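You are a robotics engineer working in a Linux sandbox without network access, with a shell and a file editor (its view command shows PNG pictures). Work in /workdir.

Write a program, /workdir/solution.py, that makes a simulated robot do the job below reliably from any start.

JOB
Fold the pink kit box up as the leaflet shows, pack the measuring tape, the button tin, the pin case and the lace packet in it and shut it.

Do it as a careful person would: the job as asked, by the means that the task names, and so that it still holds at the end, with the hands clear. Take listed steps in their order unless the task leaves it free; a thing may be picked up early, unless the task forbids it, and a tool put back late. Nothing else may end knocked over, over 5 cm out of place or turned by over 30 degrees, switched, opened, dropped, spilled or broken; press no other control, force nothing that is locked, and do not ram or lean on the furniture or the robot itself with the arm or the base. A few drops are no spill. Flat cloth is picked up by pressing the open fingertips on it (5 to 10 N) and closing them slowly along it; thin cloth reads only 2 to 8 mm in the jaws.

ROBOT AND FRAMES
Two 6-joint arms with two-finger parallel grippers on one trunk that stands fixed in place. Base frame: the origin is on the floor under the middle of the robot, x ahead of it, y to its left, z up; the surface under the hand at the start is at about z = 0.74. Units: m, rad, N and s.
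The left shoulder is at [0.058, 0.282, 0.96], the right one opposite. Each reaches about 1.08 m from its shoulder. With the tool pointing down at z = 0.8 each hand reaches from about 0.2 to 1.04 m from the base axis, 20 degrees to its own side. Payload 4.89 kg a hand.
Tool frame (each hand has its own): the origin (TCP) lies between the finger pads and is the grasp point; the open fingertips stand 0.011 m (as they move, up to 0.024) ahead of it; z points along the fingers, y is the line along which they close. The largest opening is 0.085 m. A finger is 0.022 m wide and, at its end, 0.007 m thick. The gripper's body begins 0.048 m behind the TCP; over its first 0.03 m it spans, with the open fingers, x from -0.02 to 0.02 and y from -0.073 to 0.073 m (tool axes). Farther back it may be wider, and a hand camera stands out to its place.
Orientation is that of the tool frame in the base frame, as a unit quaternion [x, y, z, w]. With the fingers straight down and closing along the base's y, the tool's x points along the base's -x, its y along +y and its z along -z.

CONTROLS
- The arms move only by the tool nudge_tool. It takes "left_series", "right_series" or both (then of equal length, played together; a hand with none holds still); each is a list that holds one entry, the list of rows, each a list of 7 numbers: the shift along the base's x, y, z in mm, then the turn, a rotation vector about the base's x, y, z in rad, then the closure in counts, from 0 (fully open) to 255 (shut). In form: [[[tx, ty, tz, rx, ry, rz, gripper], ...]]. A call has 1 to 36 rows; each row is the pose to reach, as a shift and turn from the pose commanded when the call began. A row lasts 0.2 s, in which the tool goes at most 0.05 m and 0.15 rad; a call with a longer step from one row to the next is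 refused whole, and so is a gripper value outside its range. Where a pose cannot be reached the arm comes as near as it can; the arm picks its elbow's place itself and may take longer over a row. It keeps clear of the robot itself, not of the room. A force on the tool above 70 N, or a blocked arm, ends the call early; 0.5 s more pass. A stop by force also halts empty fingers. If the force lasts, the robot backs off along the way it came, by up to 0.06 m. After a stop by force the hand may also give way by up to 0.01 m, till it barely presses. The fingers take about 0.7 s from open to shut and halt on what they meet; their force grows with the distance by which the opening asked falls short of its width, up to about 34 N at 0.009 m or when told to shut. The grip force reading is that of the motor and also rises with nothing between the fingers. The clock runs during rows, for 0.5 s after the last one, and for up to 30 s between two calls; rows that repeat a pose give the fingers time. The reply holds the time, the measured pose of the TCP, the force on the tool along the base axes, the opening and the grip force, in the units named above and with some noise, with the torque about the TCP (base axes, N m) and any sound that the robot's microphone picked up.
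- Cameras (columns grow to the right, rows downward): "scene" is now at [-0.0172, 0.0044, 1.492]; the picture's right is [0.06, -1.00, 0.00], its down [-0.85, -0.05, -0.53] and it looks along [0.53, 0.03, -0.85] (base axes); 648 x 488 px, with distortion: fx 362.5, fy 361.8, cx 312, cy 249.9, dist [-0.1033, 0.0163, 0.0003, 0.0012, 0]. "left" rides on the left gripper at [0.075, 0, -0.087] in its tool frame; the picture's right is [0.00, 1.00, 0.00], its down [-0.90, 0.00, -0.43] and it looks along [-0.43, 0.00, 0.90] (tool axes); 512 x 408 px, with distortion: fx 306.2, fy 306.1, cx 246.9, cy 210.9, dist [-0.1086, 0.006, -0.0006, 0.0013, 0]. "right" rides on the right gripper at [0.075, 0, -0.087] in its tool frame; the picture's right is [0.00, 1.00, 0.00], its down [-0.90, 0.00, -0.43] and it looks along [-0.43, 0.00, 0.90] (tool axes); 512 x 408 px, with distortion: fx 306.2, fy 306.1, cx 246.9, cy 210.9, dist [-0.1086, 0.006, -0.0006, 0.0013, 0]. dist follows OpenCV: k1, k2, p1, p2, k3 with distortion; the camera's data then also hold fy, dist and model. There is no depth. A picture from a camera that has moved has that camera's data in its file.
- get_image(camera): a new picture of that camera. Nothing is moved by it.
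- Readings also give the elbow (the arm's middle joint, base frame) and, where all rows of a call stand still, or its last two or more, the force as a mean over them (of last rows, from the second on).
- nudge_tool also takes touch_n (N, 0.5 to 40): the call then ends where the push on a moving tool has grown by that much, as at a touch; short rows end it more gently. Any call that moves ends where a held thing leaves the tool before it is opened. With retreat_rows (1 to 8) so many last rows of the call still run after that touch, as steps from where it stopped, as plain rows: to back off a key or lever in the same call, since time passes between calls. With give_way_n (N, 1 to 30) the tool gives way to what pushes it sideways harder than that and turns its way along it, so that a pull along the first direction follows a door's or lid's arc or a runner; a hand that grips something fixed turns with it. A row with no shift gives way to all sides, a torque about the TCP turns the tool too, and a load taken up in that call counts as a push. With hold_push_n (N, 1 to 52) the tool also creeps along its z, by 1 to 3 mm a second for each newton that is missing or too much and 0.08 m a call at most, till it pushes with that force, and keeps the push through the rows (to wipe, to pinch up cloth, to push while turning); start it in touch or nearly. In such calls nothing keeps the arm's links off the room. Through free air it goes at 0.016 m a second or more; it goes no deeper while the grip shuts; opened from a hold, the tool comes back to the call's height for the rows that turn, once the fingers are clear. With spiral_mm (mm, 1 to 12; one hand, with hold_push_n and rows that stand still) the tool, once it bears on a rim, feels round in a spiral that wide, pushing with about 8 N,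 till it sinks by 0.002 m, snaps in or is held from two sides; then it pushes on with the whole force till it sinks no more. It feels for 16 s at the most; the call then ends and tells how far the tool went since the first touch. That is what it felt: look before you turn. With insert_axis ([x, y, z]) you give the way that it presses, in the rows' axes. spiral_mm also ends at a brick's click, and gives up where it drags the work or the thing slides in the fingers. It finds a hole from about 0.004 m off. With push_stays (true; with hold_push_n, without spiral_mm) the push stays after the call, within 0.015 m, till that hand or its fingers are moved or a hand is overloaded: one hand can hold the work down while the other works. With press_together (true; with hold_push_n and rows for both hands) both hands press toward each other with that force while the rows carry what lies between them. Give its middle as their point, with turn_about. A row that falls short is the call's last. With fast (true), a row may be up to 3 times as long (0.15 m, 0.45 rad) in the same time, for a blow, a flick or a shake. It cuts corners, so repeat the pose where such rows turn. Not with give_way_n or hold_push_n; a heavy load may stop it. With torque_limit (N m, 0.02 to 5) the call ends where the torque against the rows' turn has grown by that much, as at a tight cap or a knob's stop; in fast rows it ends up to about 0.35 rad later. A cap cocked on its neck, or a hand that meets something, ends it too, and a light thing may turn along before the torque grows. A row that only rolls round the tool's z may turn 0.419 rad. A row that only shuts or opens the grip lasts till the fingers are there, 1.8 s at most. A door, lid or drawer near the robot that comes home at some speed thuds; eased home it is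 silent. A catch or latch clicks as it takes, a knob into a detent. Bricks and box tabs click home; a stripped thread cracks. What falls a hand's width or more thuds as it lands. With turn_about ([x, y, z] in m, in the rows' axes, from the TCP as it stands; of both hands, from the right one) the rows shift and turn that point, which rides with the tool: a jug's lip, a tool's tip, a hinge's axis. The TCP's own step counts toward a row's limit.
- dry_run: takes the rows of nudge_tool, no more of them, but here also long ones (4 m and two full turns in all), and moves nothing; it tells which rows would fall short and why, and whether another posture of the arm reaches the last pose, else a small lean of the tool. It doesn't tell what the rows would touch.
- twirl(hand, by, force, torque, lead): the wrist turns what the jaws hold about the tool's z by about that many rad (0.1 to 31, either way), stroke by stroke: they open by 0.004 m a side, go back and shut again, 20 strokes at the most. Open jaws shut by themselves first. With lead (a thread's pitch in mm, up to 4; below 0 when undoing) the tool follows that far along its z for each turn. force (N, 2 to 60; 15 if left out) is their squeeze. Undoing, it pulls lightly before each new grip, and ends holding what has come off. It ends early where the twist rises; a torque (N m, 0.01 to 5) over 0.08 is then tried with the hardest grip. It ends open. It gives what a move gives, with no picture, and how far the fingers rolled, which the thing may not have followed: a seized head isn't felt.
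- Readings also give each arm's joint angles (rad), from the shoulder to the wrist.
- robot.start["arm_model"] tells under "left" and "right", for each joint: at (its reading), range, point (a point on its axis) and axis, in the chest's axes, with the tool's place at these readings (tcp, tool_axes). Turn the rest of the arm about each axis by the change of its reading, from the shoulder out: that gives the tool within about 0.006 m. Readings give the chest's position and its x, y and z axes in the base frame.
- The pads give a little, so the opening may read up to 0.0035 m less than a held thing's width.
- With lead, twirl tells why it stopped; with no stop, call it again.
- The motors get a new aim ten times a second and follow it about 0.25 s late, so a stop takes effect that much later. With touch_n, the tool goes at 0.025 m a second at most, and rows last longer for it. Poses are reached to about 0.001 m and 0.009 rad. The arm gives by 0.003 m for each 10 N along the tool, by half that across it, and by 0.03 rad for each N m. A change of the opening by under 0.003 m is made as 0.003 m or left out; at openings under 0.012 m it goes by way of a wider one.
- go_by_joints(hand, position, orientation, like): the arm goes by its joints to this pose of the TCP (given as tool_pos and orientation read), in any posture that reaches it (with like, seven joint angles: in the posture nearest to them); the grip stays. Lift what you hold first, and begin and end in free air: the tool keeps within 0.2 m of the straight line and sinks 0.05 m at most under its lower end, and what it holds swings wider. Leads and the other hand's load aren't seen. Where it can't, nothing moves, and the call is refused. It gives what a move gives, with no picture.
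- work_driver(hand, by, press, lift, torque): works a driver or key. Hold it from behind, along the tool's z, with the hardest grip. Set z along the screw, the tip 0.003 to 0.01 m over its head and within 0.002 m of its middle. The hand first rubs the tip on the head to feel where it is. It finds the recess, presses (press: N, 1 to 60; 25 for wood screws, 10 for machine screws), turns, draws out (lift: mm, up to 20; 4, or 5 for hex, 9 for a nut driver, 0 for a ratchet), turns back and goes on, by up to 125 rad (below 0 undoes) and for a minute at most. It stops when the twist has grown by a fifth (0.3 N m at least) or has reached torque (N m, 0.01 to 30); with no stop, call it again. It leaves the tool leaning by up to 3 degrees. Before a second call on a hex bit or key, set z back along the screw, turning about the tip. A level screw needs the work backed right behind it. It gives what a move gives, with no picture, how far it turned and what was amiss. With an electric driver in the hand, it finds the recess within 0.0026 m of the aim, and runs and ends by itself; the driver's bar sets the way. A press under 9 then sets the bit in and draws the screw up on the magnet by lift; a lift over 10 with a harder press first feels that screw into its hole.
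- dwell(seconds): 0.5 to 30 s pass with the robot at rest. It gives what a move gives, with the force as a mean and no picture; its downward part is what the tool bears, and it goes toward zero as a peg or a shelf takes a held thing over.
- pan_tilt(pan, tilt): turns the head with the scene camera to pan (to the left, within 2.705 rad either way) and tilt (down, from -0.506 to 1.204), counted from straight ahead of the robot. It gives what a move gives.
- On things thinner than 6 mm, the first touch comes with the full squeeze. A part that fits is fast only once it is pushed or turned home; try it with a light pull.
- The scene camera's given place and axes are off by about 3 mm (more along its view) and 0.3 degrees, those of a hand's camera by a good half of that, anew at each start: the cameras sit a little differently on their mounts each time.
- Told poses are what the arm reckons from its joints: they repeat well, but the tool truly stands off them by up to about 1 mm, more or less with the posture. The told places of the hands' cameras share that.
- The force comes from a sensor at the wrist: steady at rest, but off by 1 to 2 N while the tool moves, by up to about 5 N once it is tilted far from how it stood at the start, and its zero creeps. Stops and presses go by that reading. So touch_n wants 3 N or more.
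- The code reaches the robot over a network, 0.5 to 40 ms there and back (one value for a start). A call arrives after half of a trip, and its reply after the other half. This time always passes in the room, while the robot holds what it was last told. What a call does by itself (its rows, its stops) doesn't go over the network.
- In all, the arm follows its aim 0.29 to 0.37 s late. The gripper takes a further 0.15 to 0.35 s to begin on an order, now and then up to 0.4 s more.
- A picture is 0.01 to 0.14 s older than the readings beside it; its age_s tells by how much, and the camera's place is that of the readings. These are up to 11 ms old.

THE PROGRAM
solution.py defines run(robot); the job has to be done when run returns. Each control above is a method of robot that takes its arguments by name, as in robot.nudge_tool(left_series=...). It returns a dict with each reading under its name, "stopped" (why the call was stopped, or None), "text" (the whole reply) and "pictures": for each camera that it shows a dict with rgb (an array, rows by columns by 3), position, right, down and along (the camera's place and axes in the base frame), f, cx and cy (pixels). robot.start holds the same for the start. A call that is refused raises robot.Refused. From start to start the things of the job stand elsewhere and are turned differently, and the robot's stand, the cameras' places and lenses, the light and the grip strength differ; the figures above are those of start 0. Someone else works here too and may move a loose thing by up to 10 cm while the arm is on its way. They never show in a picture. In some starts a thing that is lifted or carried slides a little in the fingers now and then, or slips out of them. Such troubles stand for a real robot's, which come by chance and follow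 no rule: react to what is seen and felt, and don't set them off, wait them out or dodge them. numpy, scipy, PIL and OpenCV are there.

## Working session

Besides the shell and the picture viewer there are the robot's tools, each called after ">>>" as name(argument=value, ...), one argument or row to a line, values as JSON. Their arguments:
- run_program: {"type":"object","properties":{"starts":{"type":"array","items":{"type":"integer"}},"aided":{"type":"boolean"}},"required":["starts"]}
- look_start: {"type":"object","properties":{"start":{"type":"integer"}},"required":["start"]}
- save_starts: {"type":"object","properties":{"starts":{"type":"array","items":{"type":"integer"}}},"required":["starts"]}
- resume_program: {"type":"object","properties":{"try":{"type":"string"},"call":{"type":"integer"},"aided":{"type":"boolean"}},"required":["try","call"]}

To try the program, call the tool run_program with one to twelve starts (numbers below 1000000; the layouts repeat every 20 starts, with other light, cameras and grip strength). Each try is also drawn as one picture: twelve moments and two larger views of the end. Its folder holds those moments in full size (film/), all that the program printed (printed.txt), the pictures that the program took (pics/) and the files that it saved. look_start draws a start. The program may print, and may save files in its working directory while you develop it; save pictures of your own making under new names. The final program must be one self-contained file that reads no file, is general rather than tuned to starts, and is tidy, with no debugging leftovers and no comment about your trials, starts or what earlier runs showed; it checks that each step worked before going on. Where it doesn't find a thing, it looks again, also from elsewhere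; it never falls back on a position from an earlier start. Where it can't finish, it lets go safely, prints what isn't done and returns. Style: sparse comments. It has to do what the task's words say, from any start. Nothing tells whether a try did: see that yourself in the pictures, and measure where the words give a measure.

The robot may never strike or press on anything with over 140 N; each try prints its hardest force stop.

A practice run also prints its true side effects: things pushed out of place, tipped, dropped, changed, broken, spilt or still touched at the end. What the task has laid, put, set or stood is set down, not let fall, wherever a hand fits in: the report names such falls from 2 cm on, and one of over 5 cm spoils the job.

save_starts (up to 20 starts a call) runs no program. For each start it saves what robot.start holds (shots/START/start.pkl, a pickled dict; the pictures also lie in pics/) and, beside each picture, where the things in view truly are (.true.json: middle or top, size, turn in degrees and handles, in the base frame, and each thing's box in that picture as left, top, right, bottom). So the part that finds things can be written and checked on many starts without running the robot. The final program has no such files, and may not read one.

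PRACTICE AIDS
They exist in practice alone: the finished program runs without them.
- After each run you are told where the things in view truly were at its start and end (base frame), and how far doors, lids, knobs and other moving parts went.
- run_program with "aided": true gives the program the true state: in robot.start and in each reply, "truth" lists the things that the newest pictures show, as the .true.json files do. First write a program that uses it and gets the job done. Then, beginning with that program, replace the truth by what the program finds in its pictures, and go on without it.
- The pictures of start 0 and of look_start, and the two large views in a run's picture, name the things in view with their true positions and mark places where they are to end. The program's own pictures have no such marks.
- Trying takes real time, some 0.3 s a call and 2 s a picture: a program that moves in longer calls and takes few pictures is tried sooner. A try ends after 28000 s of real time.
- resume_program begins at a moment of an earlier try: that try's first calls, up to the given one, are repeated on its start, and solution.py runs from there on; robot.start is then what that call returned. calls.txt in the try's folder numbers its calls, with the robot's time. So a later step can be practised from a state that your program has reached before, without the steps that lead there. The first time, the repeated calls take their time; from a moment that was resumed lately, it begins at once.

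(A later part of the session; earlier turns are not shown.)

```bash
cd /workdir && cat src/f_job.py
```

```text
# ---------------------------------------------------------------- the job

class Job:
    def __init__(self, robot):
        self.robot, self.arms, self.room = robot, Arms(robot), None
        self.mounts = dict.fromkeys((*HANDS, "scene"), np.zeros(6))
        self.angles, self.slack, self.unsure, self.heights = {}, {}, [], {}
        self.held, self.clicks, self.tries = None, 0, 0
        self.todo = ["first side", "second side", "back ears", "front ears", "front wall", "near wing", "far wing",
                     "flap", "raise lid", *(item.name for item in ITEMS), "shut lid"]

    @property
    def pose(self):
        return self.arms.frame

    # -- looking

    def view(self, camera):
        return View(self.robot.get_image(camera=camera)["pictures"][camera]).remounted(self.mounts[camera])

    def expect(self, name, angle, slack):
        self.angles[name], self.slack[name] = angle, slack
        self.unsure.append(name)

    def locate(self, view, shift=128):
        """Updates the box's pose and crease angles from a picture; tells whether it was found."""
        pose, angles = search_box(view, self.pose, self.angles, shift, 30), dict(self.angles)
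        for name in self.unsure:
            angles[name] = search_angle(view, pose, angles, name)
        if self.unsure:
            pose = search_box(view, pose, angles, 16, 4)
        pose, angles, agreeing = fit_box(view, pose, angles, self.slack)
        if agreeing < 25:
            return False
        self.arms.frame, self.angles, self.unsure = pose, angles, []
        return True

    def look(self, hand, y, **viewpoint):
        """Finds the box with a hand's camera, from above its point (0, y)."""
        for attempt in range(3):
            before = self.pose
            self.arms.move({hand: [self.risen(hand), camera_over(y, **viewpoint)]}, wait=1)
            if not self.locate(self.view(hand)):
                self.withdraw()
                self.locate(self.view("scene"), 280)
            elif np.linalg.norm(self.pose[:2] - before[:2]) < 25 or self.held:
                return
        raise Stopped("the box can't be made out")

    def survey(self):
        """Finds the blank and all around it, and corrects the cameras' mounts on the blank."""
        view = View(self.robot.start["pictures"]["scene"])
        for pan, tilt in ((0.1, 1.0), (0.3, 0.9), (-0.1, 1.1), (None, None)):
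            pose, _, agreeing = fit_box(view, search_box(view, np.array([470.0, 130, 0]), {}, 280, 80), {}, {})
            if agreeing > 120 and all(find(view) is not None for find in (find_leaflet, find_tray, find_table_edge)):
                break
            if pan is None:
                raise Failed("the blank, the leaflet or the tray isn't to be seen")
            self.arms.move({hand: [Aim(np.array([500, y, 330]), DOWN, WIDEST)] for hand, y in zip(HANDS, (620, -560))})
            self.robot.pan_tilt(pan=pan, tilt=tilt)
            view = self.view("scene")
        self.arms.frame = pose
        for _ in range(3):
            views = []
            for hand, y, yaws in (("right", -10, (0, 80)), ("left", 60, (-70, 70, 0))):
                self.withdraw(OTHER[hand])
                for yaw in yaws:
                    self.arms.move({hand: [camera_over(y, yaw)]}, wait=1)
                    views.append((hand, self.view(hand)))
            mounts = self.locate(views[-1][1]) and calibrate(views, self.pose)
            if mounts:
                self.mounts.update(mounts)
                self.locate(views[-1][1].remounted(mounts["left"]))
                break
        offset = self.pose[:2] - pose[:2]
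        if np.linalg.norm(offset) < 20:
            self.mounts["scene"] = np.r_[view.axes[:, :2] @ offset, 0, 0, 0]
        view = view.remounted(self.mounts["scene"])
        self.room = Room(find_leaflet(view), find_tray(view), find_table_edge(view))
        self.room.homes = self.note_items(view, 280)

    def note_items(self, view, shift):
        seen = {item: find_item(view, item, self.room.items.get(item, self.room.tray), shift) for item in ITEMS}
        seen = {item: pose for item, pose in seen.items() if pose is not None}
        self.room.items.update(seen)
        return seen

    # -- hands

    def risen(self, hand):
        tops = [corners[:, 2].max() for corners, _ in folded(self.pose, self.angles).values()]
        return self.arms.risen(hand, max(90, max(tops) + 25 if hand == "left" else 0))

    def withdraw(self, *hands):
        """Lifts the hands off the box and takes them to their own sides."""
        paths = {}
        for hand in hands or HANDS:
            spot = [max(self.pose[0], 470), self.pose[1] + (290 if hand == "left" else -290)]
            aside = Aim(np.array([*relative(self.pose, spot), 250]), turn("z", -self.pose[2]) * DOWN, WIDEST)
            paths[hand] = [self.risen(hand), aside]
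            if self.held and self.held[0] == hand:
                self.held = None
                self.arms.settle(hand)
        self.arms.move(paths)

    def hold(self, hand, y, force=40):
        """Holds the blank down at (0, y) with one hand, while the other's camera finds it."""
        if self.held == (hand, y):
            return
        worker, opening = OTHER[hand], 60 if hand == "right" else 50
        above = y + (70 if worker == "left" else -70)
        self.withdraw()
        self.arms.move({hand: [tips((0, y, 90), LEANING[hand], opening)], worker: [camera_over(above)]}, wait=1)
        before = self.pose
        if not self.locate(self.view(worker)) or np.linalg.norm(self.pose[:2] - before[:2]) > 15:
            raise Stopped("the box isn't where it was")
        self.arms.move({hand: [tips((0, y, z), LEANING[hand], opening) for z in (90, 12)]})
        self.held = hand, y
        self.arms.press(hand, force)
        before = self.pose
        if not self.locate(self.view(worker)) or np.linalg.norm(self.pose[:2] - before[:2]) > 8:
            raise Stopped("the box isn't where it was")

    def make_room(self, *needs):
        """Slides the box by a standing wall to where the coming steps can be done, if need be."""
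        margin = self.room.margin(self.pose, NEEDS[needs[0]])
        if margin >= 8:
            return
        way = self.room.place_for(self.pose, self.angles, [NEEDS[name] for name in needs])
        if way is None or self.room.margin(way[-1], NEEDS[needs[0]]) < margin + 4:
            if margin < -2:
                raise Failed(f"no room for the {needs[0]}")
            return
        self.withdraw()
        self.look("left", 30)
        if self.angles.get("inner wall", 0) > 60:
            spot, rotation = np.array([0, -77.5]), DOWN
        else:
            x = min(SIDE, key=lambda x: abs(self.angles.get(SIDE[x], 0) - 90) + 10 * x)
            spot, rotation = np.array([91.5 * x, 0]), ACROSS["right"]
        if np.linalg.norm(way[0, :2] - self.pose[:2]) > np.linalg.norm(way[1, :2] - way[0, :2]) + 12:
            raise Stopped("the box isn't where it was")
        self.arms.move({"left": [camera_over(250)], "right": [tips((*spot, 150), rotation, 44)]})
        grip = tips((*spot, 18), rotation, 44)
        self.arms.move({"right": [tips((*spot, 90), rotation, 44), grip]})
        self.arms.move({"right": [grip._replace(opening=0)]})
        if self.arms.opening("right") > 14:
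            raise Stopped("the wall isn't between the fingers")
        self.arms.move({"right": [Aim(np.array([*relative(self.pose, placed(pose, [spot])[0]), grip.point[2]]),
                                      turn("z", pose[2] - self.pose[2]) * rotation, 0) for pose in way]}, 20, 0.08)
        self.arms.frame = way[-1]
        self.arms.move({"right": [grip._replace(opening=30)]})
        self.withdraw()
        self.look("left", 60)
        if self.room.margin(self.pose, NEEDS[needs[0]]) < -2:
            raise Stopped("the box didn't come along")

    # -- folding

    def feel_table(self, flap):
        """Height of the table as this hand reckons it, from a touch on the card by the crease."""
        self.arms.move({flap.hand: [flap.aim(4, 80), flap.aim(4, CARD + 4)]})
        for depth in (2.2, 4.2, 6.2):
            self.arms.move({flap.hand: [flap.aim(4, CARD - depth)]}, 1.4)
            if self.arms.force(flap.hand)[2] > 2.5:
                return flap.where(self.arms)[1] - CARD
        raise Stopped("no card under the fingers")

    def lift_edge(self, flap, push=14, top=45):
        """Presses one fingertip against the cut edge, draws the edge up with it, and slips the other under."""
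        hand, length, move = flap.hand, flap.length, self.arms.move
        if flap.name in self.heights:
            self.heights[flap.name] -= 0.3
            move({hand: [flap.aim(length + 7, 80)]})
        else:
            self.heights[flap.name] = self.feel_table(flap)
            move({hand: [flap.aim(4, 9), flap.aim(length + 7, 9, -3)]})
        z = self.heights[flap.name] + 1.2
        for _ in range(2):
            move({hand: [flap.aim(length + 7, z + 2, -3)]})
            move({hand: [flap.aim(length + 7, z, -3)]}, 1)
            depth = 5
            while True:
                move({hand: [flap.aim(length + 3 - depth, z, -3)]}, 1.5)
                pressure = self.arms.force(hand) @ flap.out
                if pressure >= push - 3 or depth >= 14:
                    break
                depth += min(4, (push - pressure) / 2)
            if pressure < 5:
                return
            shift = np.clip(flap.where(self.arms)[0] - 1.5 - length, -4, 4)
            flap.hinge, depth = flap.hinge + shift * flap.out, depth + shift
            edge = length - depth - 0.5
            aims = [flap.aim(edge + 3.5, z, -3, 3.5), *[flap.aim(edge + 3, z, -3, 7)] * 2,
                    flap.aim(edge, z, 0, 7), *[flap.aim(edge, z, 3, 7)] * 2]
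            for angle in np.linspace(8, top, 10)[1:]:
                c, s = cos_sin(angle)
                aims.append(flap.aim(length * c - depth - angle / 40, z + length * s - 6.5,
                                     3 * np.clip((36 - angle) / 12, 0, 1), 7 * np.clip((24 - angle) / 16, 0, 1)))
            move({hand: aims})
            if self.arms.force(hand) @ flap.out > 3:
                return
            move({hand: [flap.aim(length + 7, length * cos_sin(top)[1])]})
        raise Stopped(f"the {flap.name} slips off the fingers")

    def fold(self, flap, peak, dwell, rest, push=14):
        """Folds a flap well past its place, so that it springs back to about the angle rest."""
        hand, start = flap.hand, self.angles.get(flap.name, 0)
        try:
            if start < 60:
                self.lift_edge(flap, push)
            else:
                c, s = cos_sin(min(start, 90))
                self.arms.move({hand: [flap.aim(flap.length * c + 14, z) for z in (80, flap.length * s - 12)]})
                peak += 8 if start > 0.8 * rest else 0
        finally:
            self.expect(flap.name, rest, 6)
        self.arms.move({hand: flap.arc(91, peak)}, 10, wait=dwell)
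        self.arms.move({hand: flap.arc(70, peak)[::-2] + [flap.aim(flap.length * cos_sin(rest)[0] + 24, 80)]}, 20)

    def fold_side(self, hand, x):
        toward = 1 if hand == "left" else -1
        self.hold(OTHER[hand], -45 * toward)
        for y in (-1, 1):
            self.angles[EAR[x, y]], self.slack[EAR[x, y]] = -12, 12
        if self.angles.get(SIDE[x], 0) <= 80:
            self.fold(side_flap(hand, x), 156, 28, 86)
            self.look(hand, 25 * toward)
        if self.angles[SIDE[x]] > 96:
            # The ears can wedge the side where it was bent to.
            self.arms.move({hand: [tips((30 * x, 28 * toward, z), DOWN) for z in (90, 22)]})
            self.expect(SIDE[x], 86, 6)
            self.arms.move({hand: [tips((78 * x, 28 * toward, 22), DOWN)]}, 8)
            self.look(hand, 25 * toward)
        return 80 < self.angles[SIDE[x]] <= 96

    def first_side(self):
        options = [(self.room.margin(self.pose, side_need(hand, x)), hand, x) for hand in HANDS for x in SIDE]
        options.sort(key=lambda option: -min(option[0], 10) - 4 * (option[1] == "left") + option[2]
                     - self.angles.get(SIDE[option[2]], 0))
        for margin, hand, x in options:
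            flap, toward = side_flap(hand, x), 1 if hand == "left" else -1
            if margin < 8:
                self.withdraw()
                paths = {hand: [camera_over(25 * toward), flap.aim(55, 80), flap.aim(55, 0), flap.aim(-30, 20)],
                         OTHER[hand]: [tips((0, -45 * toward, z), LEANING[OTHER[hand]], 60) for z in (90, 0)]}
                if margin < -6 or not self.arms.can_reach(paths):
                    continue
            return self.fold_side(hand, x)
        raise Failed("neither side of the blank can be reached")

    def second_side(self):
        x = min(SIDE, key=lambda x: self.angles.get(SIDE[x], 0))
        self.make_room(SIDE[x], "back ears", "front", "near wing", "far wing", "flap", "lid")
        return self.fold_side("left", x)

    def fold_ears(self, hand, y):
        self.hold(OTHER[hand], -45 if hand == "left" else 15)
        for x in (y, -y):
            if self.angles[EAR[x, y]] > 70:
                continue
            sweep = ear_sweep(x, y, -26, 152)
            self.expect(EAR[x, y], 85, 8)
            self.arms.move({hand: [tips((0, 100 * y, 100), DOWN)]})
            self.arms.move({hand: [sweep[0]._replace(point=sweep[0].point + 60 * UP), *sweep]}, 30, wait=8)
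            sweep = ear_sweep(x, y, 152, 65)[::2]
            self.arms.move({hand: [*sweep, sweep[-1]._replace(point=sweep[-1].point + 60 * UP)]}, 30)
            if y < 0:
                # The sweep drags the side outward, and the front wall needs it upright.
                nudge = [tips((x * out, -50, z), DOWN) for out, z in ((116, 70), (116, 32), (101, 32))]
                self.arms.move({hand: nudge}, 25, wait=2)
                self.arms.move({hand: nudge[1::-1]})
        self.look(hand, 25 if hand == "left" else -55)
        return all(self.angles[EAR[x, y]] > 70 for x in SIDE)

    def back_ears(self):
        self.make_room("back ears", "front", "near wing", "far wing", "flap", "lid")
        return self.fold_ears("left", 1)

    def front_ears(self):
        self.make_room("front", "near wing", "far wing", "flap", "lid")
        return self.fold_ears("right", -1)

    def front_wall(self):
        """Raises the front wall, rolls its inner half down over the ears and clicks its tabs into the floor."""
        self.make_room("front", "near wing", "far wing", "flap", "lid")
        self.hold("left", 15)
        wall, move = Flap("right", "front wall", (0, -182), 100.5, ACROSS["right"]), self.arms.move
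        try:
            if self.angles.get("front wall", 0) < 30:
                self.lift_edge(wall, 10, 40)
            else:
                move({"right": [wall.aim(105, 120), wall.aim(105, 45), wall.aim(75, 50)]})
        finally:
            for name in ("front wall", "wall top", "inner wall"):
                self.expect(name, 90, 2)
        wall.opening = 0
        move({"right": [wall.aim(100 * c, 100 * s - 15) for c, s in map(cos_sin, (50, 60, 70, 80, 90))]}, 8)
        roll = ((-25, 86), (-42, 86), (-55, 82), (-62, 70), (-64, 58), (-64, 50), (-63, 42), (-61, 34), (-55, 25),
                (-47, 17), (-42, 17), (-36, 19))
        self.clicks += move({"right": [wall.aim(*point) for point in roll]}, 4).count("click")
        # Leaning keeps the fingers' links off the wall's top while the tips push its foot home.
        back, low, home = (tips((0, y, z), turn("x", -10) * ACROSS["right"], 0, (11, 0, 0))
                           for y, z in ((-54, 12), (-53, 8), (-84, 8)))
        over = [wall.aim(-44, 17), wall.aim(-45, 70), wall.aim(-14.5, 70)]
        self.clicks += move({"right": [over[0], back, low, home]}, 3).count("click")
        for _ in range(3):
            for aims, step in (([back, low], 10), ([home], 3), ([back, *over[1:], wall.aim(-14.5, 56)], 45),
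                               ([wall.aim(-14.5, 41)], 3)):
                self.clicks += move({"right": aims}, step).count("click")
            if self.clicks >= 2:
                break
            move({"right": over[::-1]})
        self.look("right", -55)
        if self.clicks < 2 and self.tries < 2 or abs(self.angles["front wall"] - 90) > 8:
            return False
        for name in ("front wall", "wall top", "inner wall", EAR[-1, -1], EAR[1, -1]):
            self.angles[name] = 89.5
            del self.slack[name]
        return True

    def wing(self, x):
        self.make_room(*(name for name in self.todo if name in WING.values()), "flap", "lid")
        self.hold("right", 160)
        if self.angles.get(WING[x], 0) <= 89:
            self.fold(Flap("left", WING[x], (127.5 * x, 230), 40, DOWN), 170, 20, 95)
            self.look("left", 230)
        return self.angles[WING[x]] > 89

    def lid_flap(self):
        """Folds the flap only part way: its spring against the front wall is what keeps the lid shut."""
        self.make_room("flap", "lid")
        self.hold("right", 205)
        self.fold(Flap("left", "flap", (0, 323), 40, ACROSS["left"]), 120, 0, 64, 15)
        self.look("left", 275)
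        return self.angles["flap"] > 50

    def raise_lid(self):
        """Bends the back wall's crease by swinging the lid up by its flap, then leaves the lid half open."""
        self.make_room("lid")
        self.hold("right", -10, 30)
        move, start = self.arms.move, max(0, self.angles.get("back wall", 0))
        move({"left": [flap_grip(start, 30, 100), flap_grip(start, 30, 45), flap_grip(start, 30)]})
        move({"left": [flap_grip(start)]})
        self.expect("back wall", 29, 6)
        self.slack["lid"], self.angles["lid"] = 4, 0
        try:
            move({"left": [flap_grip(a) for a in (2, 5, 10, 15, 20, 25, 30, 40, 50, 60, 70, 78, 86) if a > start]}, 20)
            move({"left": [flap_grip(a) for a in (75, 65, 55, 45, 38)]}, 35)
        finally:
            move({"left": [self.arms.here("left")._replace(opening=30)]})
        move({"left": [flap_grip(38, 30, 45)]})
        self.look("left", 100, height=400)
        return self.angles["back wall"] > 18

    # -- packing

    def over(self, point, yaw, height, opening):
        """Aim for the right hand with its closing line at a yaw on the table."""
        return tips((*relative(self.pose, point), height), turn("z", yaw - self.pose[2]) * ACROSS["right"], opening)

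    def likely_places(self, item):
        """Where an item was last, then where the head camera suspects it, then all the way from tray to box."""
        if item in self.room.items:
            yield self.room.items[item]
        route = np.linspace(self.room.homes.get(item, self.room.tray), self.pose, 4)
        self.withdraw()
        view = self.view("scene")
        for point, shift in [*((point, 110) for point in route), (route[1], 330)]:
            found = find_item(view, item, point, shift, least=0.3)
            if found is not None and relative(self.room.edge, found)[0] > 0:
                yield found
        yield from route

    def spot_item(self, item):
        """Finds out how an item lies, from two places close above it."""
        for guess in self.likely_places(item):
            for _ in range(3):
                views = []
                for point in placed([*guess[:2], self.pose[2]], [(-55, 30), (55, 30)]):
                    aim = self.over(point, self.pose[2], 118, WIDEST)
                    self.arms.move({"right": [self.risen("right"), aim]}, wait=1)
                    views.append(self.view("right"))
                    self.note_items(views[-1], 120)
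                found = (find_item(view, item, guess, 120, least=0.2) for view in views)
                found = next((pose for pose in found if pose is not None), guess)
                lie = fit_item(views, item, found)
                if lie:
                    found = self.room.items[item] = lie.pose
                if np.linalg.norm(found[:2] - guess[:2]) < 30:
                    if lie:
                        return lie
                    break
                guess = found
        raise Failed(f"the {item.name} isn't to be seen")

    def is_in_box(self, item, lie):
        """Tells whether an item lies on the box's floor or, after several tries, at least under the lid's height."""
        outline = relative(self.pose, placed(lie.pose, item_outline(item)))
        return lie.top < (item.height + 13 if self.tries < 5 else 45) and np.all(abs(outline - [0, 4]) < [94, 82])

    def grip(self, item, lie, yaw, width):
        move, wide = self.arms.move, min(width + 14, WIDEST)
        grasp = self.over(lie.pose, yaw, max(6, lie.height - 7), width)._replace(opening=wide)
        near_box = distance_to(self.pose, (183, 163), lie.pose) < 65
        heights = 90, max(lie.top + 10, 58 if near_box else 0)
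        move({"right": [self.risen("right"), *(self.over(lie.pose, yaw, z, wide) for z in heights)]})
        move({"right": [grasp]}, 5, touch_n=8)
        if self.arms.here("right").point[2] > grasp.point[2] + 7:
            raise Stopped(f"the fingers don't get down beside the {item.name}")
        move({"right": [self.arms.here("right")._replace(opening=width - 9)]})
        if abs(self.arms.opening("right") - width) > 6:
            raise Stopped(f"the {item.name} isn't between the fingers")

    def set_down(self):
        """Lowers what the right hand holds till it touches, and lets go of it."""
        here = self.arms.here("right")
        self.arms.move({"right": [here._replace(point=here.point + (2 - self.arms.tip("right")[2]) * UP)]},
                       3, laden=True, touch_n=4)
        self.arms.move({"right": [self.arms.here("right")._replace(opening=self.arms.opening("right") + 10)]})

    def lay_flat(self, item, lie):
        """Takes an item that leans or stands on edge back to the tray, and tips it flat there."""
        self.grip(item, lie, reachable(lie.yaw), lie.width)
        here, home = self.arms.here("right"), self.room.homes.get(item, self.room.tray)
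        closing = self.arms.measured("right")[1].apply([0, 1, 0])
        tilt = np.degrees(np.arctan2(closing @ np.cross(lie.normal, UP), lie.normal[2]))
        lean = np.clip(tilt, -30, 30)
        upright = self.over(home, reachable(home[2] + 90 * (lie.width > item.width)), 0, 0).rotation
        point = relative(self.pose, home) + upright.apply([0.35 * (tilt - lean), 0, 0])[:2]
        aims = [tips((*point, z), upright * turn("y", lean), here.opening) for z in (105, 55)]
        self.arms.move({"right": [self.arms.risen("right", 105), *aims]}, 25, 0.12, laden=True)
        self.set_down()
        self.room.items[item] = home

    def pack(self, item):
        move = self.arms.move
        self.withdraw(*(HANDS if self.held else ["left"]))
        lie = self.spot_item(item)
        if lie.normal[2] < 0.92 and not self.is_in_box(item, lie):
            self.lay_flat(item, lie)
            lie = self.spot_item(item)
        yaw, width, gap = self.room.grasp_for(item, self.pose)
        if self.is_in_box(item, lie) and (gap < -3 or self.tries > 4):
            self.room.packed.add(item)
            return True
        spot = self.room.spot_for(item, self.pose, width)
        self.grip(item, lie, yaw, width)

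        def above(point, height):
            return tips((*point, height), ACROSS["right"], width)._replace(opening=width - 9)

        here = self.arms.here("right")
        beside = distance_to(np.zeros(3), (183, 163), here.point) > 70 and here.point[1] < -140
        aims = [self.arms.risen("right", 37 if beside else 69)] + ([above((spot[0], -140), 69)] if beside else [])
        move({"right": [*aims, above(spot, 69)]}, 25, 0.12, wait=1, laden=True)
        before = self.pose
        if self.locate(self.view("left")) and np.linalg.norm(self.pose[:2] - before[:2]) > 5:
            move({"right": [above(spot, 69)]}, 25, 0.12, wait=1, laden=True)
        else:
            self.arms.frame = before
        if self.arms.opening("right") < width - 6:
            raise Stopped(f"the {item.name} has slipped out")
        self.room.items[item] = np.array([*placed(self.pose, [spot])[0], self.pose[2] + 90 * (width > item.width)])
        self.set_down()
        if self.is_in_box(item, self.spot_item(item)):
            self.room.packed.add(item)
        return item in self.room.packed

    # -- shutting

    def shut_lid(self):
        """The left hand brings the lid over and steadies the back wall, while the right tucks the flap in."""
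        move = self.arms.move
        self.make_room("lid")
        self.withdraw()
        self.look("left", 60, height=400)
        move({"left": [lid_finger(305, 230), lid_finger(305, 150), lid_finger(295, 65)]})
        move({"right": [flap_finger(-72.5, 100), flap_finger(-72.5, 62)]})
        self.held = "right", -72.5
        self.arms.press("right", 20)
        for name, angle in (("back wall", 88), ("lid", 93), ("flap", 86)):
            self.expect(name, angle, 4)
        move({"left": [lid_finger(84 + 191 * c, 1.5 + 191 * s) for c, s in map(cos_sin, range(20, 81, 10))]
              + [on_lid(0, 120)]}, 25)
        move({"left": [on_lid(15, 105), on_lid(30, 90), on_lid(42, 78), on_lid(52), on_lid(58)]}, 12)
        self.held = None
        self.arms.settle("right")
        move({"right": [flap_finger(-110, 75), flap_finger(-115, 115)]})
        for lid, flap, along in ((62, 35, 34), (64, 60, 30), (66, 80, 29), (66, 100, 28), (69, 115, 27),
                                 (73, 116, 25), (76, 113, 23), (79, 105, 17)):
            move({"left": [on_lid(lid)], "right": [on_flap(lid, flap, along)]}, 8)
        move({"left": [on_lid(83)], "right": [flap_finger(-90, 70)]}, 8)
        move({"left": [on_lid(92)], "right": [flap_finger(-90, 90)]}, 8)
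        move({"left": [lid_finger(50, 130)]})
        self.withdraw()
        self.look("left", 0, x=-110, height=260)
        return abs(self.angles["back wall"] - 90) < 10 and self.angles["back wall"] + self.angles["lid"] > 174

    # -- the whole

    def let_go(self):
        """Sets down what is carried, opens any other grip, and takes both hands clear."""
        for hand in HANDS:
            self.arms.settle(hand)
            if self.arms.opening(hand) > self.arms.aim[hand].opening + 1.5:
                if hand == "right" and self.arms.opening(hand) > 25:
                    self.set_down()
                else:
                    self.arms.move({hand: [self.arms.here(hand)._replace(opening=self.arms.opening(hand) + 12)]})
        self.withdraw()

    def attempt(self, name):
        steps = {"first side": self.first_side, "second side": self.second_side, "back ears": self.back_ears,
                 "front ears": self.front_ears, "front wall": self.front_wall, "flap": self.lid_flap,
                 "raise lid": self.raise_lid, "shut lid": self.shut_lid,
                 **{WING[x]: partial(self.wing, x) for x in WING},
                 **{item.name: partial(self.pack, item) for item in ITEMS}}
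        stopped = False
        for self.tries in range(1, 7):
            try:
                if stopped:
                    self.let_go()
                    self.look("left", 60, height=400)
                stopped = False
                if steps[name]():
                    return
                print(f"{name}: not right yet")
            except Stopped as stop:
                print(f"{name}: {stop}")
                stopped = True
        raise Failed(f"{name} keeps going wrong")

    def work(self):
        while self.todo:
            if self.todo[0] == "near wing" and self.room.margin(self.pose, NEEDS["near wing"]) < 8:
                self.todo.sort(key=lambda name: name != "far wing" or self.room.margin(self.pose, NEEDS[name]) < 8)
            self.attempt(self.todo[0])
            self.todo.pop(0)


def run(robot):
    job = Job(robot)
    try:
        job.survey()
        job.work()
        print("The box is folded, packed and shut.")
    except (Failed, Stopped, robot.Refused) as trouble:
        print(f"Stopped: {trouble}. Not done: {', '.join(job.todo)}.")
    try:
        job.let_go()
    except (Stopped, robot.Refused) as trouble:
        print(f"The hands couldn't be taken clear: {trouble}")
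```

```bash
cd /workdir && cat src/b_vision.py src/c_find.py
```

```text
# ---------------------------------------------------------------- seeing

class View:
    """One picture, with its camera's geometry and its colours taken relative to the table's white."""

    def __init__(self, picture):
        self.eye = np.array(picture["position"]) * 1000 - TABLE
        self.axes = np.array([picture["right"], picture["down"], picture["along"]], float)
        self.focal = np.array([picture["f"], picture.get("fy", picture["f"])], float)
        self.centre = np.array([picture["cx"], picture["cy"]], float)
        self.dist = np.array(picture.get("dist", np.zeros(5)), float)
        rgb = cv2.GaussianBlur(picture["rgb"].astype(np.float32), (0, 0), 0.7) + 4
        self.size = rgb.shape[:2]
        self.rgb = rgb / self.white(rgb)
        red, green, blue = np.moveaxis(self.rgb, -1, 0)
        self.bright = self.rgb.max(-1)
        self.red, self.blue = np.log(red / green), np.log(blue / green)
        self.grey = (abs(self.red) < 0.13) & (abs(self.blue) < 0.16)
        self.dark = self.bright < 0.3
        self.pink = (self.red > 0.17) & (self.red < 0.85) & (self.blue > 0.25 * self.red - 0.12) & ~self.dark

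    @staticmethod
    def white(rgb):
        pixels = rgb[::3, ::3].reshape(-1, 3)
        pixels = pixels[(pixels.max(1) < 256) & (pixels[:, 1] > np.percentile(pixels[:, 1], 40))]
        tint = np.log(pixels[:, 0] / pixels[:, 1])
        pixels = pixels[tint < np.percentile(tint[pixels[:, 1] > np.percentile(pixels[:, 1], 80)], 40) + 0.08]
        return np.median(pixels[pixels[:, 1] > np.percentile(pixels[:, 1], 50)], axis=0)

    def remounted(self, mount):
        view = copy.copy(self)
        view.eye, view.axes = self.eye + mount[:3] @ self.axes, cv2.Rodrigues(mount[3:])[0] @ self.axes
        return view

    def pixel(self, points):
        local = (np.asarray(points, float) - self.eye) @ self.axes.T
        x, y = np.moveaxis(local[..., :2] / np.maximum(local[..., 2:], 1.0), -1, 0)
        k1, k2, p1, p2, k3 = self.dist
        r2 = np.minimum(x * x + y * y, 2.2)
        gain = 1 + k1 * r2 + k2 * r2 ** 2 + k3 * r2 ** 3
        bent = [x * gain + 2 * p1 * x * y + p2 * (r2 + 2 * x * x), y * gain + p1 * (r2 + 2 * y * y) + 2 * p2 * x * y]
        return np.clip(np.stack(bent, -1) * self.focal + self.centre, -3000, 3000)

    def point(self, pixels, height):
        """Where the rays of these pixels reach a height."""
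        matrix = np.array([[self.focal[0], 0, self.centre[0]], [0, self.focal[1], self.centre[1]], [0, 0, 1]])
        flat = cv2.undistortPoints(np.asarray(pixels, float).reshape(-1, 1, 2), matrix, self.dist)[:, 0]
        rays = np.c_[flat, np.ones(len(flat))] @ self.axes
        return self.eye + rays * ((height - self.eye[2]) / rays[:, 2:])

    @staticmethod
    def sample(layer, pixels):
        return cv2.remap(layer.astype(np.float32), pixels.astype(np.float32), None, cv2.INTER_LINEAR)

    def overhead(self, layer, centre, reach, cell, height):
        """A layer as seen from straight above: rows run along x, columns along y. Returns it and its corner."""
        corner = np.asarray(centre[:2], float) - reach
        steps = np.arange(0, 2 * reach + cell / 2, cell)
        x, y = np.meshgrid(corner[0] + steps, corner[1] + steps, indexing="ij")
        return self.sample(layer, self.pixel(np.stack([x, y, np.full_like(x, height)], -1))), corner

    def faces(self, pose, angles):
        """Corners of the face that each panel turns to the camera."""
        return [corners + normal * np.sign(normal @ (self.eye - corners[0])) * CARD / 2
                for corners, normal in folded(pose, angles).values()]

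    def silhouette(self, pose, angles):
        polygons = []
        for corners in self.faces(pose, angles):
            between = (corners + np.roll(corners, -1, 0)) / 2
            polygons.append(self.pixel(np.stack([corners, between], 1).reshape(-1, 3)))
        return painted(self.size, polygons)

    def evidence(self):
        """+1 for card, -1 for background, 0 where a black gripper may hide either."""
        return np.where(self.pink, 1, np.where(self.dark, 0, -1)).astype(np.float32)


def painted(size, polygons):
    mask = np.zeros(size, np.uint8)
    for polygon in polygons:
        cv2.fillPoly(mask, [np.round(polygon * 16).astype(np.int32)], 1, shift=4)
    return mask


def best_match(layer, corner, cell, yaws, template):
    """Pose and score of the best place for template(yaw), a square array centred on the thing."""
    best = (-np.inf, None)
    for yaw in yaws:
        stamp = template(yaw)
        _, score, _, (column, row) = cv2.minMaxLoc(cv2.matchTemplate(layer, stamp, cv2.TM_CCORR))
        if score > best[0]:
            best = score, np.array([*(corner + cell * (np.array([row, column]) + len(stamp) // 2)), yaw])
    return best[1], best[0]


def stamp_of(polygons, reach, cell):
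    half = int(reach / cell)
    return painted((2 * half + 1,) * 2, [p[:, ::-1] / cell + half for p in polygons]).astype(np.float32)


def search_box(view, guess, angles, shift, swing):
    """Coarse pose of the box within shift and swing of a guess."""
    cell, reach = 4, 352

    def template(yaw):
        shadows = [(view.eye + (c - view.eye) * view.eye[2] / (view.eye[2] - c[:, 2:]))[:, :2] - guess[:2]
                   for c in view.faces([*guess[:2], yaw], angles)]
        return stamp_of(shadows, reach, cell)

    layer, corner = view.overhead(view.evidence(), guess, reach + shift, cell, 0)
    return best_match(layer, corner, cell, guess[2] + np.arange(-swing, swing + 1, 2.0), template)[0]


def search_angle(view, pose, angles, name):
    """Coarse angle of one crease; where the picture can't tell, the expected one."""
    evidence, trials = view.evidence(), angles[name] + np.arange(-120, 61, 4.0)
    trials = trials[trials > -4]
    scores = [(evidence * view.silhouette(pose, {**angles, name: a})).sum() - 2 * abs(a - angles[name]) for a in trials]
    return trials[np.argmax(scores)]


def outline_edges(view, pose, angles, span):
    """Samples of the box's outline: their weights on the panels' corners, normals and measured pixels."""
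    faces = view.faces(pose, angles)
    corners, weights, along, first = np.vstack(faces), [], [], 0
    for face in faces:
        for i in range(len(face)):
            a, b = first + i, first + (i + 1) % len(face)
            count = int(np.linalg.norm(corners[b] - corners[a]) / 6)
            for share in (np.arange(count) + 0.5) / max(count, 1):
                weights.append(np.zeros(len(corners)))
                weights[-1][[a, b]] = 1 - share, share
                along.append(unit(corners[b] - corners[a]))
        first += len(face)
    weights = np.array(weights)
    pixels = view.pixel(weights @ corners)
    tangents = view.pixel(weights @ corners + along) - pixels
    normals = tangents[:, ::-1] * [1, -1] / (np.linalg.norm(tangents, axis=1, keepdims=True) + 1e-9)
    mask = view.silhouette(pose, angles)
    sides = view.sample(mask, pixels[:, None] + normals[:, None] * np.array([-3.5, -2, 2, 3.5])[:, None])
    drop = sides[:, :2].mean(1) - sides[:, 2:].mean(1)
    keep = (abs(drop) > 0.9) & np.all((pixels > 8) & (pixels < np.array(view.size[::-1]) - 8), axis=1)
    if not keep.any():
        return weights[keep], normals[keep], pixels[keep]
    weights, pixels, normals = weights[keep], pixels[keep], normals[keep] * np.sign(drop[keep, None])

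    steps = np.arange(-span - 3, span + 3.1, 0.5)
    line = pixels[:, None] + normals[:, None] * steps[:, None]
    tint, pink, dark = (view.sample(x, line) for x in (view.rgb[..., 0] - view.rgb[..., 1], view.pink, view.dark))
    valid = (pink[:, :-12] > 0.9) & (pink[:, 12:] < 0.1) & (dark[:, 12:] < 0.1)
    slope = np.maximum(tint[:, :-1] - tint[:, 1:], 0) ** 2
    middle = np.argmax(valid * (tint[:, 4:-8] - tint[:, 8:-4]) / (1 + (steps[6:-6] / span) ** 2), axis=1)
    window = middle[:, None] + np.arange(2, 10)
    mass = np.take_along_axis(slope, window, 1) + 1e-12
    offset = (mass * (steps[window] + 0.25)).sum(1) / mass.sum(1)
    found = valid.any(1)
    return weights[found], normals[found], (pixels + normals * offset[:, None])[found]


def fit_box(view, pose, angles, slack):
    """Fits pose and the creases in slack (name: how far it may be off) to the outline in the picture.

    Returns pose, angles and the number of outline samples that agree, 6 mm of outline each.
    """
    names = list(slack)
    prior = np.array([*pose, *(angles[name] for name in names)], float)
    spread = np.array([10, 10, 4, *slack.values()], float)
    state, agreeing = prior.copy(), 0

    def unpack(values):
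        return values[:3], {**angles, **dict(zip(names, values[3:]))}

    for span, scale in ((9, 4), (6, 2), (4, 1), (3, 0.7)):
        weights, normals, seen = outline_edges(view, *unpack(state), span)
        if len(seen) < 10:
            return pose, angles, 0

        def misses(values):
            return ((view.pixel(weights @ np.vstack(view.faces(*unpack(values)))) - seen) * normals).sum(1)

        miss = misses(state)
        jacobian = np.stack([(misses(state + 0.05 * e) - miss) / 0.05 for e in np.eye(len(state))], 1)
        step = np.zeros(len(state))
        for _ in range(6):
            trust = 1 / (1 + ((miss + jacobian @ step) / scale) ** 2) ** 2 / 2
            normal = jacobian.T @ (trust[:, None] * jacobian) + np.diag(spread ** -2)
            step = -np.linalg.solve(normal, jacobian.T @ (trust * miss) + (state - prior) / spread ** 2)
        state, agreeing = state + step, int((abs(miss + jacobian @ step) < 1.2).sum())
    return (*unpack(state), agreeing)


def calibrate(views, pose):
    """Corrections (shift, rotation; camera axes) to each hand camera's mount, from views of the flat blank."""
    edges = []
    for _, view in views:
        own, _, agreeing = fit_box(view, pose, {}, {})
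        if agreeing < 60 or np.linalg.norm(own[:2] - pose[:2]) > 12:
            return None
        edges.append(outline_edges(view, own, {}, 3))
    spread = np.array([20, 20, 5] + [2, 2, 3, 0.003, 0.003, 0.003] * 2)

    def mounts(state):
        return dict(zip(HANDS, state[3:].reshape(2, 6)))

    def misses(state):
        rows = [state / spread]
        for (hand, view), (weights, normals, seen) in zip(views, edges):
            corrected = view.remounted(mounts(state)[hand])
            pixels = corrected.pixel(weights @ np.vstack(view.faces(pose + state[:3], {})))
            rows.append(np.arctan(((pixels - seen) * normals).sum(1)) / 2)
        return np.concatenate(rows)

    state = least_squares(misses, np.zeros(15), x_scale=spread).x
    return mounts(state) if np.all(abs(state) < 4 * spread) else None


def find_leaflet(view):
    """Pose of the leaflet's foot, from the two large drawings in its lowest row."""
    mask = cv2.morphologyEx((view.pink & (view.red > 0.25)).astype(np.uint8), cv2.MORPH_CLOSE, np.ones((3, 3)))
    _, _, stats, centres = cv2.connectedComponentsWithStats(mask)
    points = view.point(centres[1:], 37.5)
    areas = stats[1:, 4] * (np.linalg.norm(points - view.eye, axis=1) / view.focal[0]) ** 2
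    drawings = points[(areas > 3000) & (areas < 7000) & (points[:, 0] > 450), :2]
    pairs = [(a, b) for a in drawings for b in drawings
             if abs(np.linalg.norm(a - b) - 203) < 16 and a[1] - b[1] > 150]
    if not pairs:
        return None
    a, b = min(pairs, key=lambda pair: pair[0][0] + pair[1][0])
    yaw = np.degrees(np.arctan2(b[0] - a[0], a[1] - b[1])) + 0.8
    return np.array([*placed([*(a + b) / 2, yaw], [(-35, 0)])[0], yaw])


def find_tray(view):
    cell, reach = 4, 192
    slate = view.grey * np.clip((view.blue - view.red - 0.02) / 0.06, 0, 1)
    shade = view.grey * np.clip(-np.log(view.bright), 0, 0.7) / 0.4
    layer, corner = view.overhead(slate + shade, (520, -150), 420, cell, 8)

    def template(yaw):
        inner, outer = (stamp_of([placed([0, 0, yaw], rectangle(320 + m, 130 + m))], reach, cell) for m in (0, 32))
        return inner / inner.sum() - (outer - inner) / (outer - inner).sum()

    pose, score = best_match(layer, corner, cell, np.arange(-90, 90, 2.0), template)
    return pose if score > 0.5 else None


def find_table_edge(view):
    """Pose of a point on the table's near edge, its x pointing onto the table."""
    layer, corner = view.overhead(np.clip(view.bright, 0.45, 0.75), (300, 0), 400, 4, 0)
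    rise = np.roll(layer, -3, 0) - np.roll(layer, 1, 0)
    columns = np.arange(25, 176)
    lines = [(row, yaw) for row in range(50, 150) for yaw in np.arange(-20, 20.1, 0.5)]
    scores = [rise[np.round(row - (columns - 100) * np.tan(np.radians(yaw))).astype(int), columns].mean()
              for row, yaw in lines]
    row, yaw = lines[np.argmax(scores)]
    return np.array([corner[0] + 4 * (row + 1), 0, yaw]) if max(scores) > 0.12 else None


Item = namedtuple("Item", "name width length height round spot colour")
Lie = namedtuple("Lie", "pose height top normal yaw width")
ITEMS = (
    Item("measuring tape", 50, 50, 17, True, (35, 39), lambda v: (v.blue < -0.33) & (v.red > 0.03) & (v.red < -v.blue)),
    Item("button tin", 48, 48, 20, True, (-35, 42), lambda v: np.clip((v.blue - v.red - 0.2) / 0.3, 0, 1)),
    Item("pin case", 40, 62, 18, False, (36, -28),
         lambda v: (v.red > 0.5) & (v.red - 2 * v.blue > 0.65) & (v.blue > -0.45)),
    Item("lace packet", 42, 72, 17, False, (-36, -25), lambda v: (v.red < -0.18) & (v.blue < -0.1)),
)


def item_outline(item, margin=0):
    if item.round:
        return (item.width / 2 + margin) * np.transpose(cos_sin(np.arange(0, 360, 15)))
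    return rectangle(item.width + 2 * margin, item.length + 2 * margin)


def find_item(view, item, guess, shift, least=0.45):
    """Pose (x runs across its width) of an item that lies flat within shift of a guess, or None."""
    top, colour = item.height + CARD, item.colour(view)
    pose, ringed = np.array([*guess[:2], 0.0]), item.name == "button tin"

    def template(yaw):
        lean = (view.eye[:2] - pose[:2]) * item.height / (view.eye[2] - CARD)
        shapes = [placed([0, 0, yaw], item_outline(item, margin)) for margin in (0, 9)]
        hulls = [np.vstack([shape, shape + lean]) for shape in shapes]
        inner, outer = (stamp_of([hull[ConvexHull(hull).vertices]], 76, cell) for hull in hulls)
        band = outer - inner
        if ringed:
            inner -= stamp_of([item_outline(item, -3)], 76, cell)
        return inner / inner.sum() - 1.5 * band / band.sum()

    for cell, reach, swing, step in ((3, 3 * int(shift / 3) + 78, 90, 10), (1, 90, 10, 2)):
        layer, corner = view.overhead(colour, pose, reach, cell, top)
        yaws = [0] if item.round else pose[2] + np.arange(-swing, swing + 1, step)
        pose, score = best_match(layer, corner, cell, yaws, template)
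    return pose if score > least / (1 + ringed) else None


def item_pixels(view, item, near):
    """Pixels of the largest patch of an item's colour around a point."""
    circle = near + 75 * np.c_[np.transpose(cos_sin(np.arange(0, 360, 30))), np.zeros(12)]
    mask = (item.colour(view) > 0.5) * painted(view.size, [view.pixel(circle)])
    if item.name == "button tin":
        _, patches = cv2.connectedComponents(cv2.dilate(mask, np.ones((9, 9))))
    else:
        _, patches = cv2.connectedComponents(cv2.morphologyEx(mask, cv2.MORPH_OPEN, np.ones((3, 3))))
    patches = patches * mask
    sizes = np.bincount(patches.ravel(), minlength=2)[1:]
    return np.argwhere(patches == sizes.argmax() + 1)[:, ::-1] if sizes.max() > 120 else None


def fit_item(views, item, guess):
    """How an item lies, flat or not, from its outlines in several pictures; None if they don't fit it.

    Yaw and width are those of its most level axis, along which it can be gripped when it is tilted.
    """
    near, ways = np.array([*guess[:2], 15]), np.array(cos_sin(np.arange(0, 360, 10)))
    patches = [item_pixels(view, item, near) for view in views]
    if any(patch is None for patch in patches):
        return None
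    seen = np.concatenate([(patch @ ways).max(0) for patch in patches])
    corners = np.array([(*point, z * item.height / 2) for point in item_outline(item) for z in (-1, 1)])

    def misses(state):
        axes = cv2.Rodrigues(state[3:] / 30)[0]
        points = state[:3] + corners @ axes.T
        reaches = np.concatenate([(view.pixel(points) @ ways).max(0) for view in views])
        return np.r_[reaches - seen - 1, 20 * axes[:2, 2], [min(points[:, 2].min(), 0)] * 8]

    starts = [turn("z", guess[2] + yaw) * turn(axis, tilt) for yaw in (0, 60, 120)
              for axis in "xy" for tilt in ((-50, 0, 50, 90) if axis == "x" else (-50, 50, 90))]
    fit = min((least_squares(misses, np.r_[near, 30 * start.as_rotvec()], loss="soft_l1", max_nfev=25)
               for start in starts), key=lambda fit: fit.cost)
    if np.median(abs(fit.fun)) > 2.5:
        return None
    centre, axes = fit.x[:3], cv2.Rodrigues(fit.x[3:] / 30)[0]
    across, along, normal = axes.T
    if item.round:
        across = np.cross(normal, UP)
    level, width = across, item.width
    if abs(across[2]) > abs(along[2]) + 0.2:
        level, width = along, item.length
    yaw = np.degrees(np.arctan2(level[1], level[0]))
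    return Lie(np.array([*centre[:2], yaw + 90 * (width > item.width)]), centre[2],
               centre[2] + (corners @ axes[2]).max(), normal * np.copysign(1, normal[2]), yaw, width)
```

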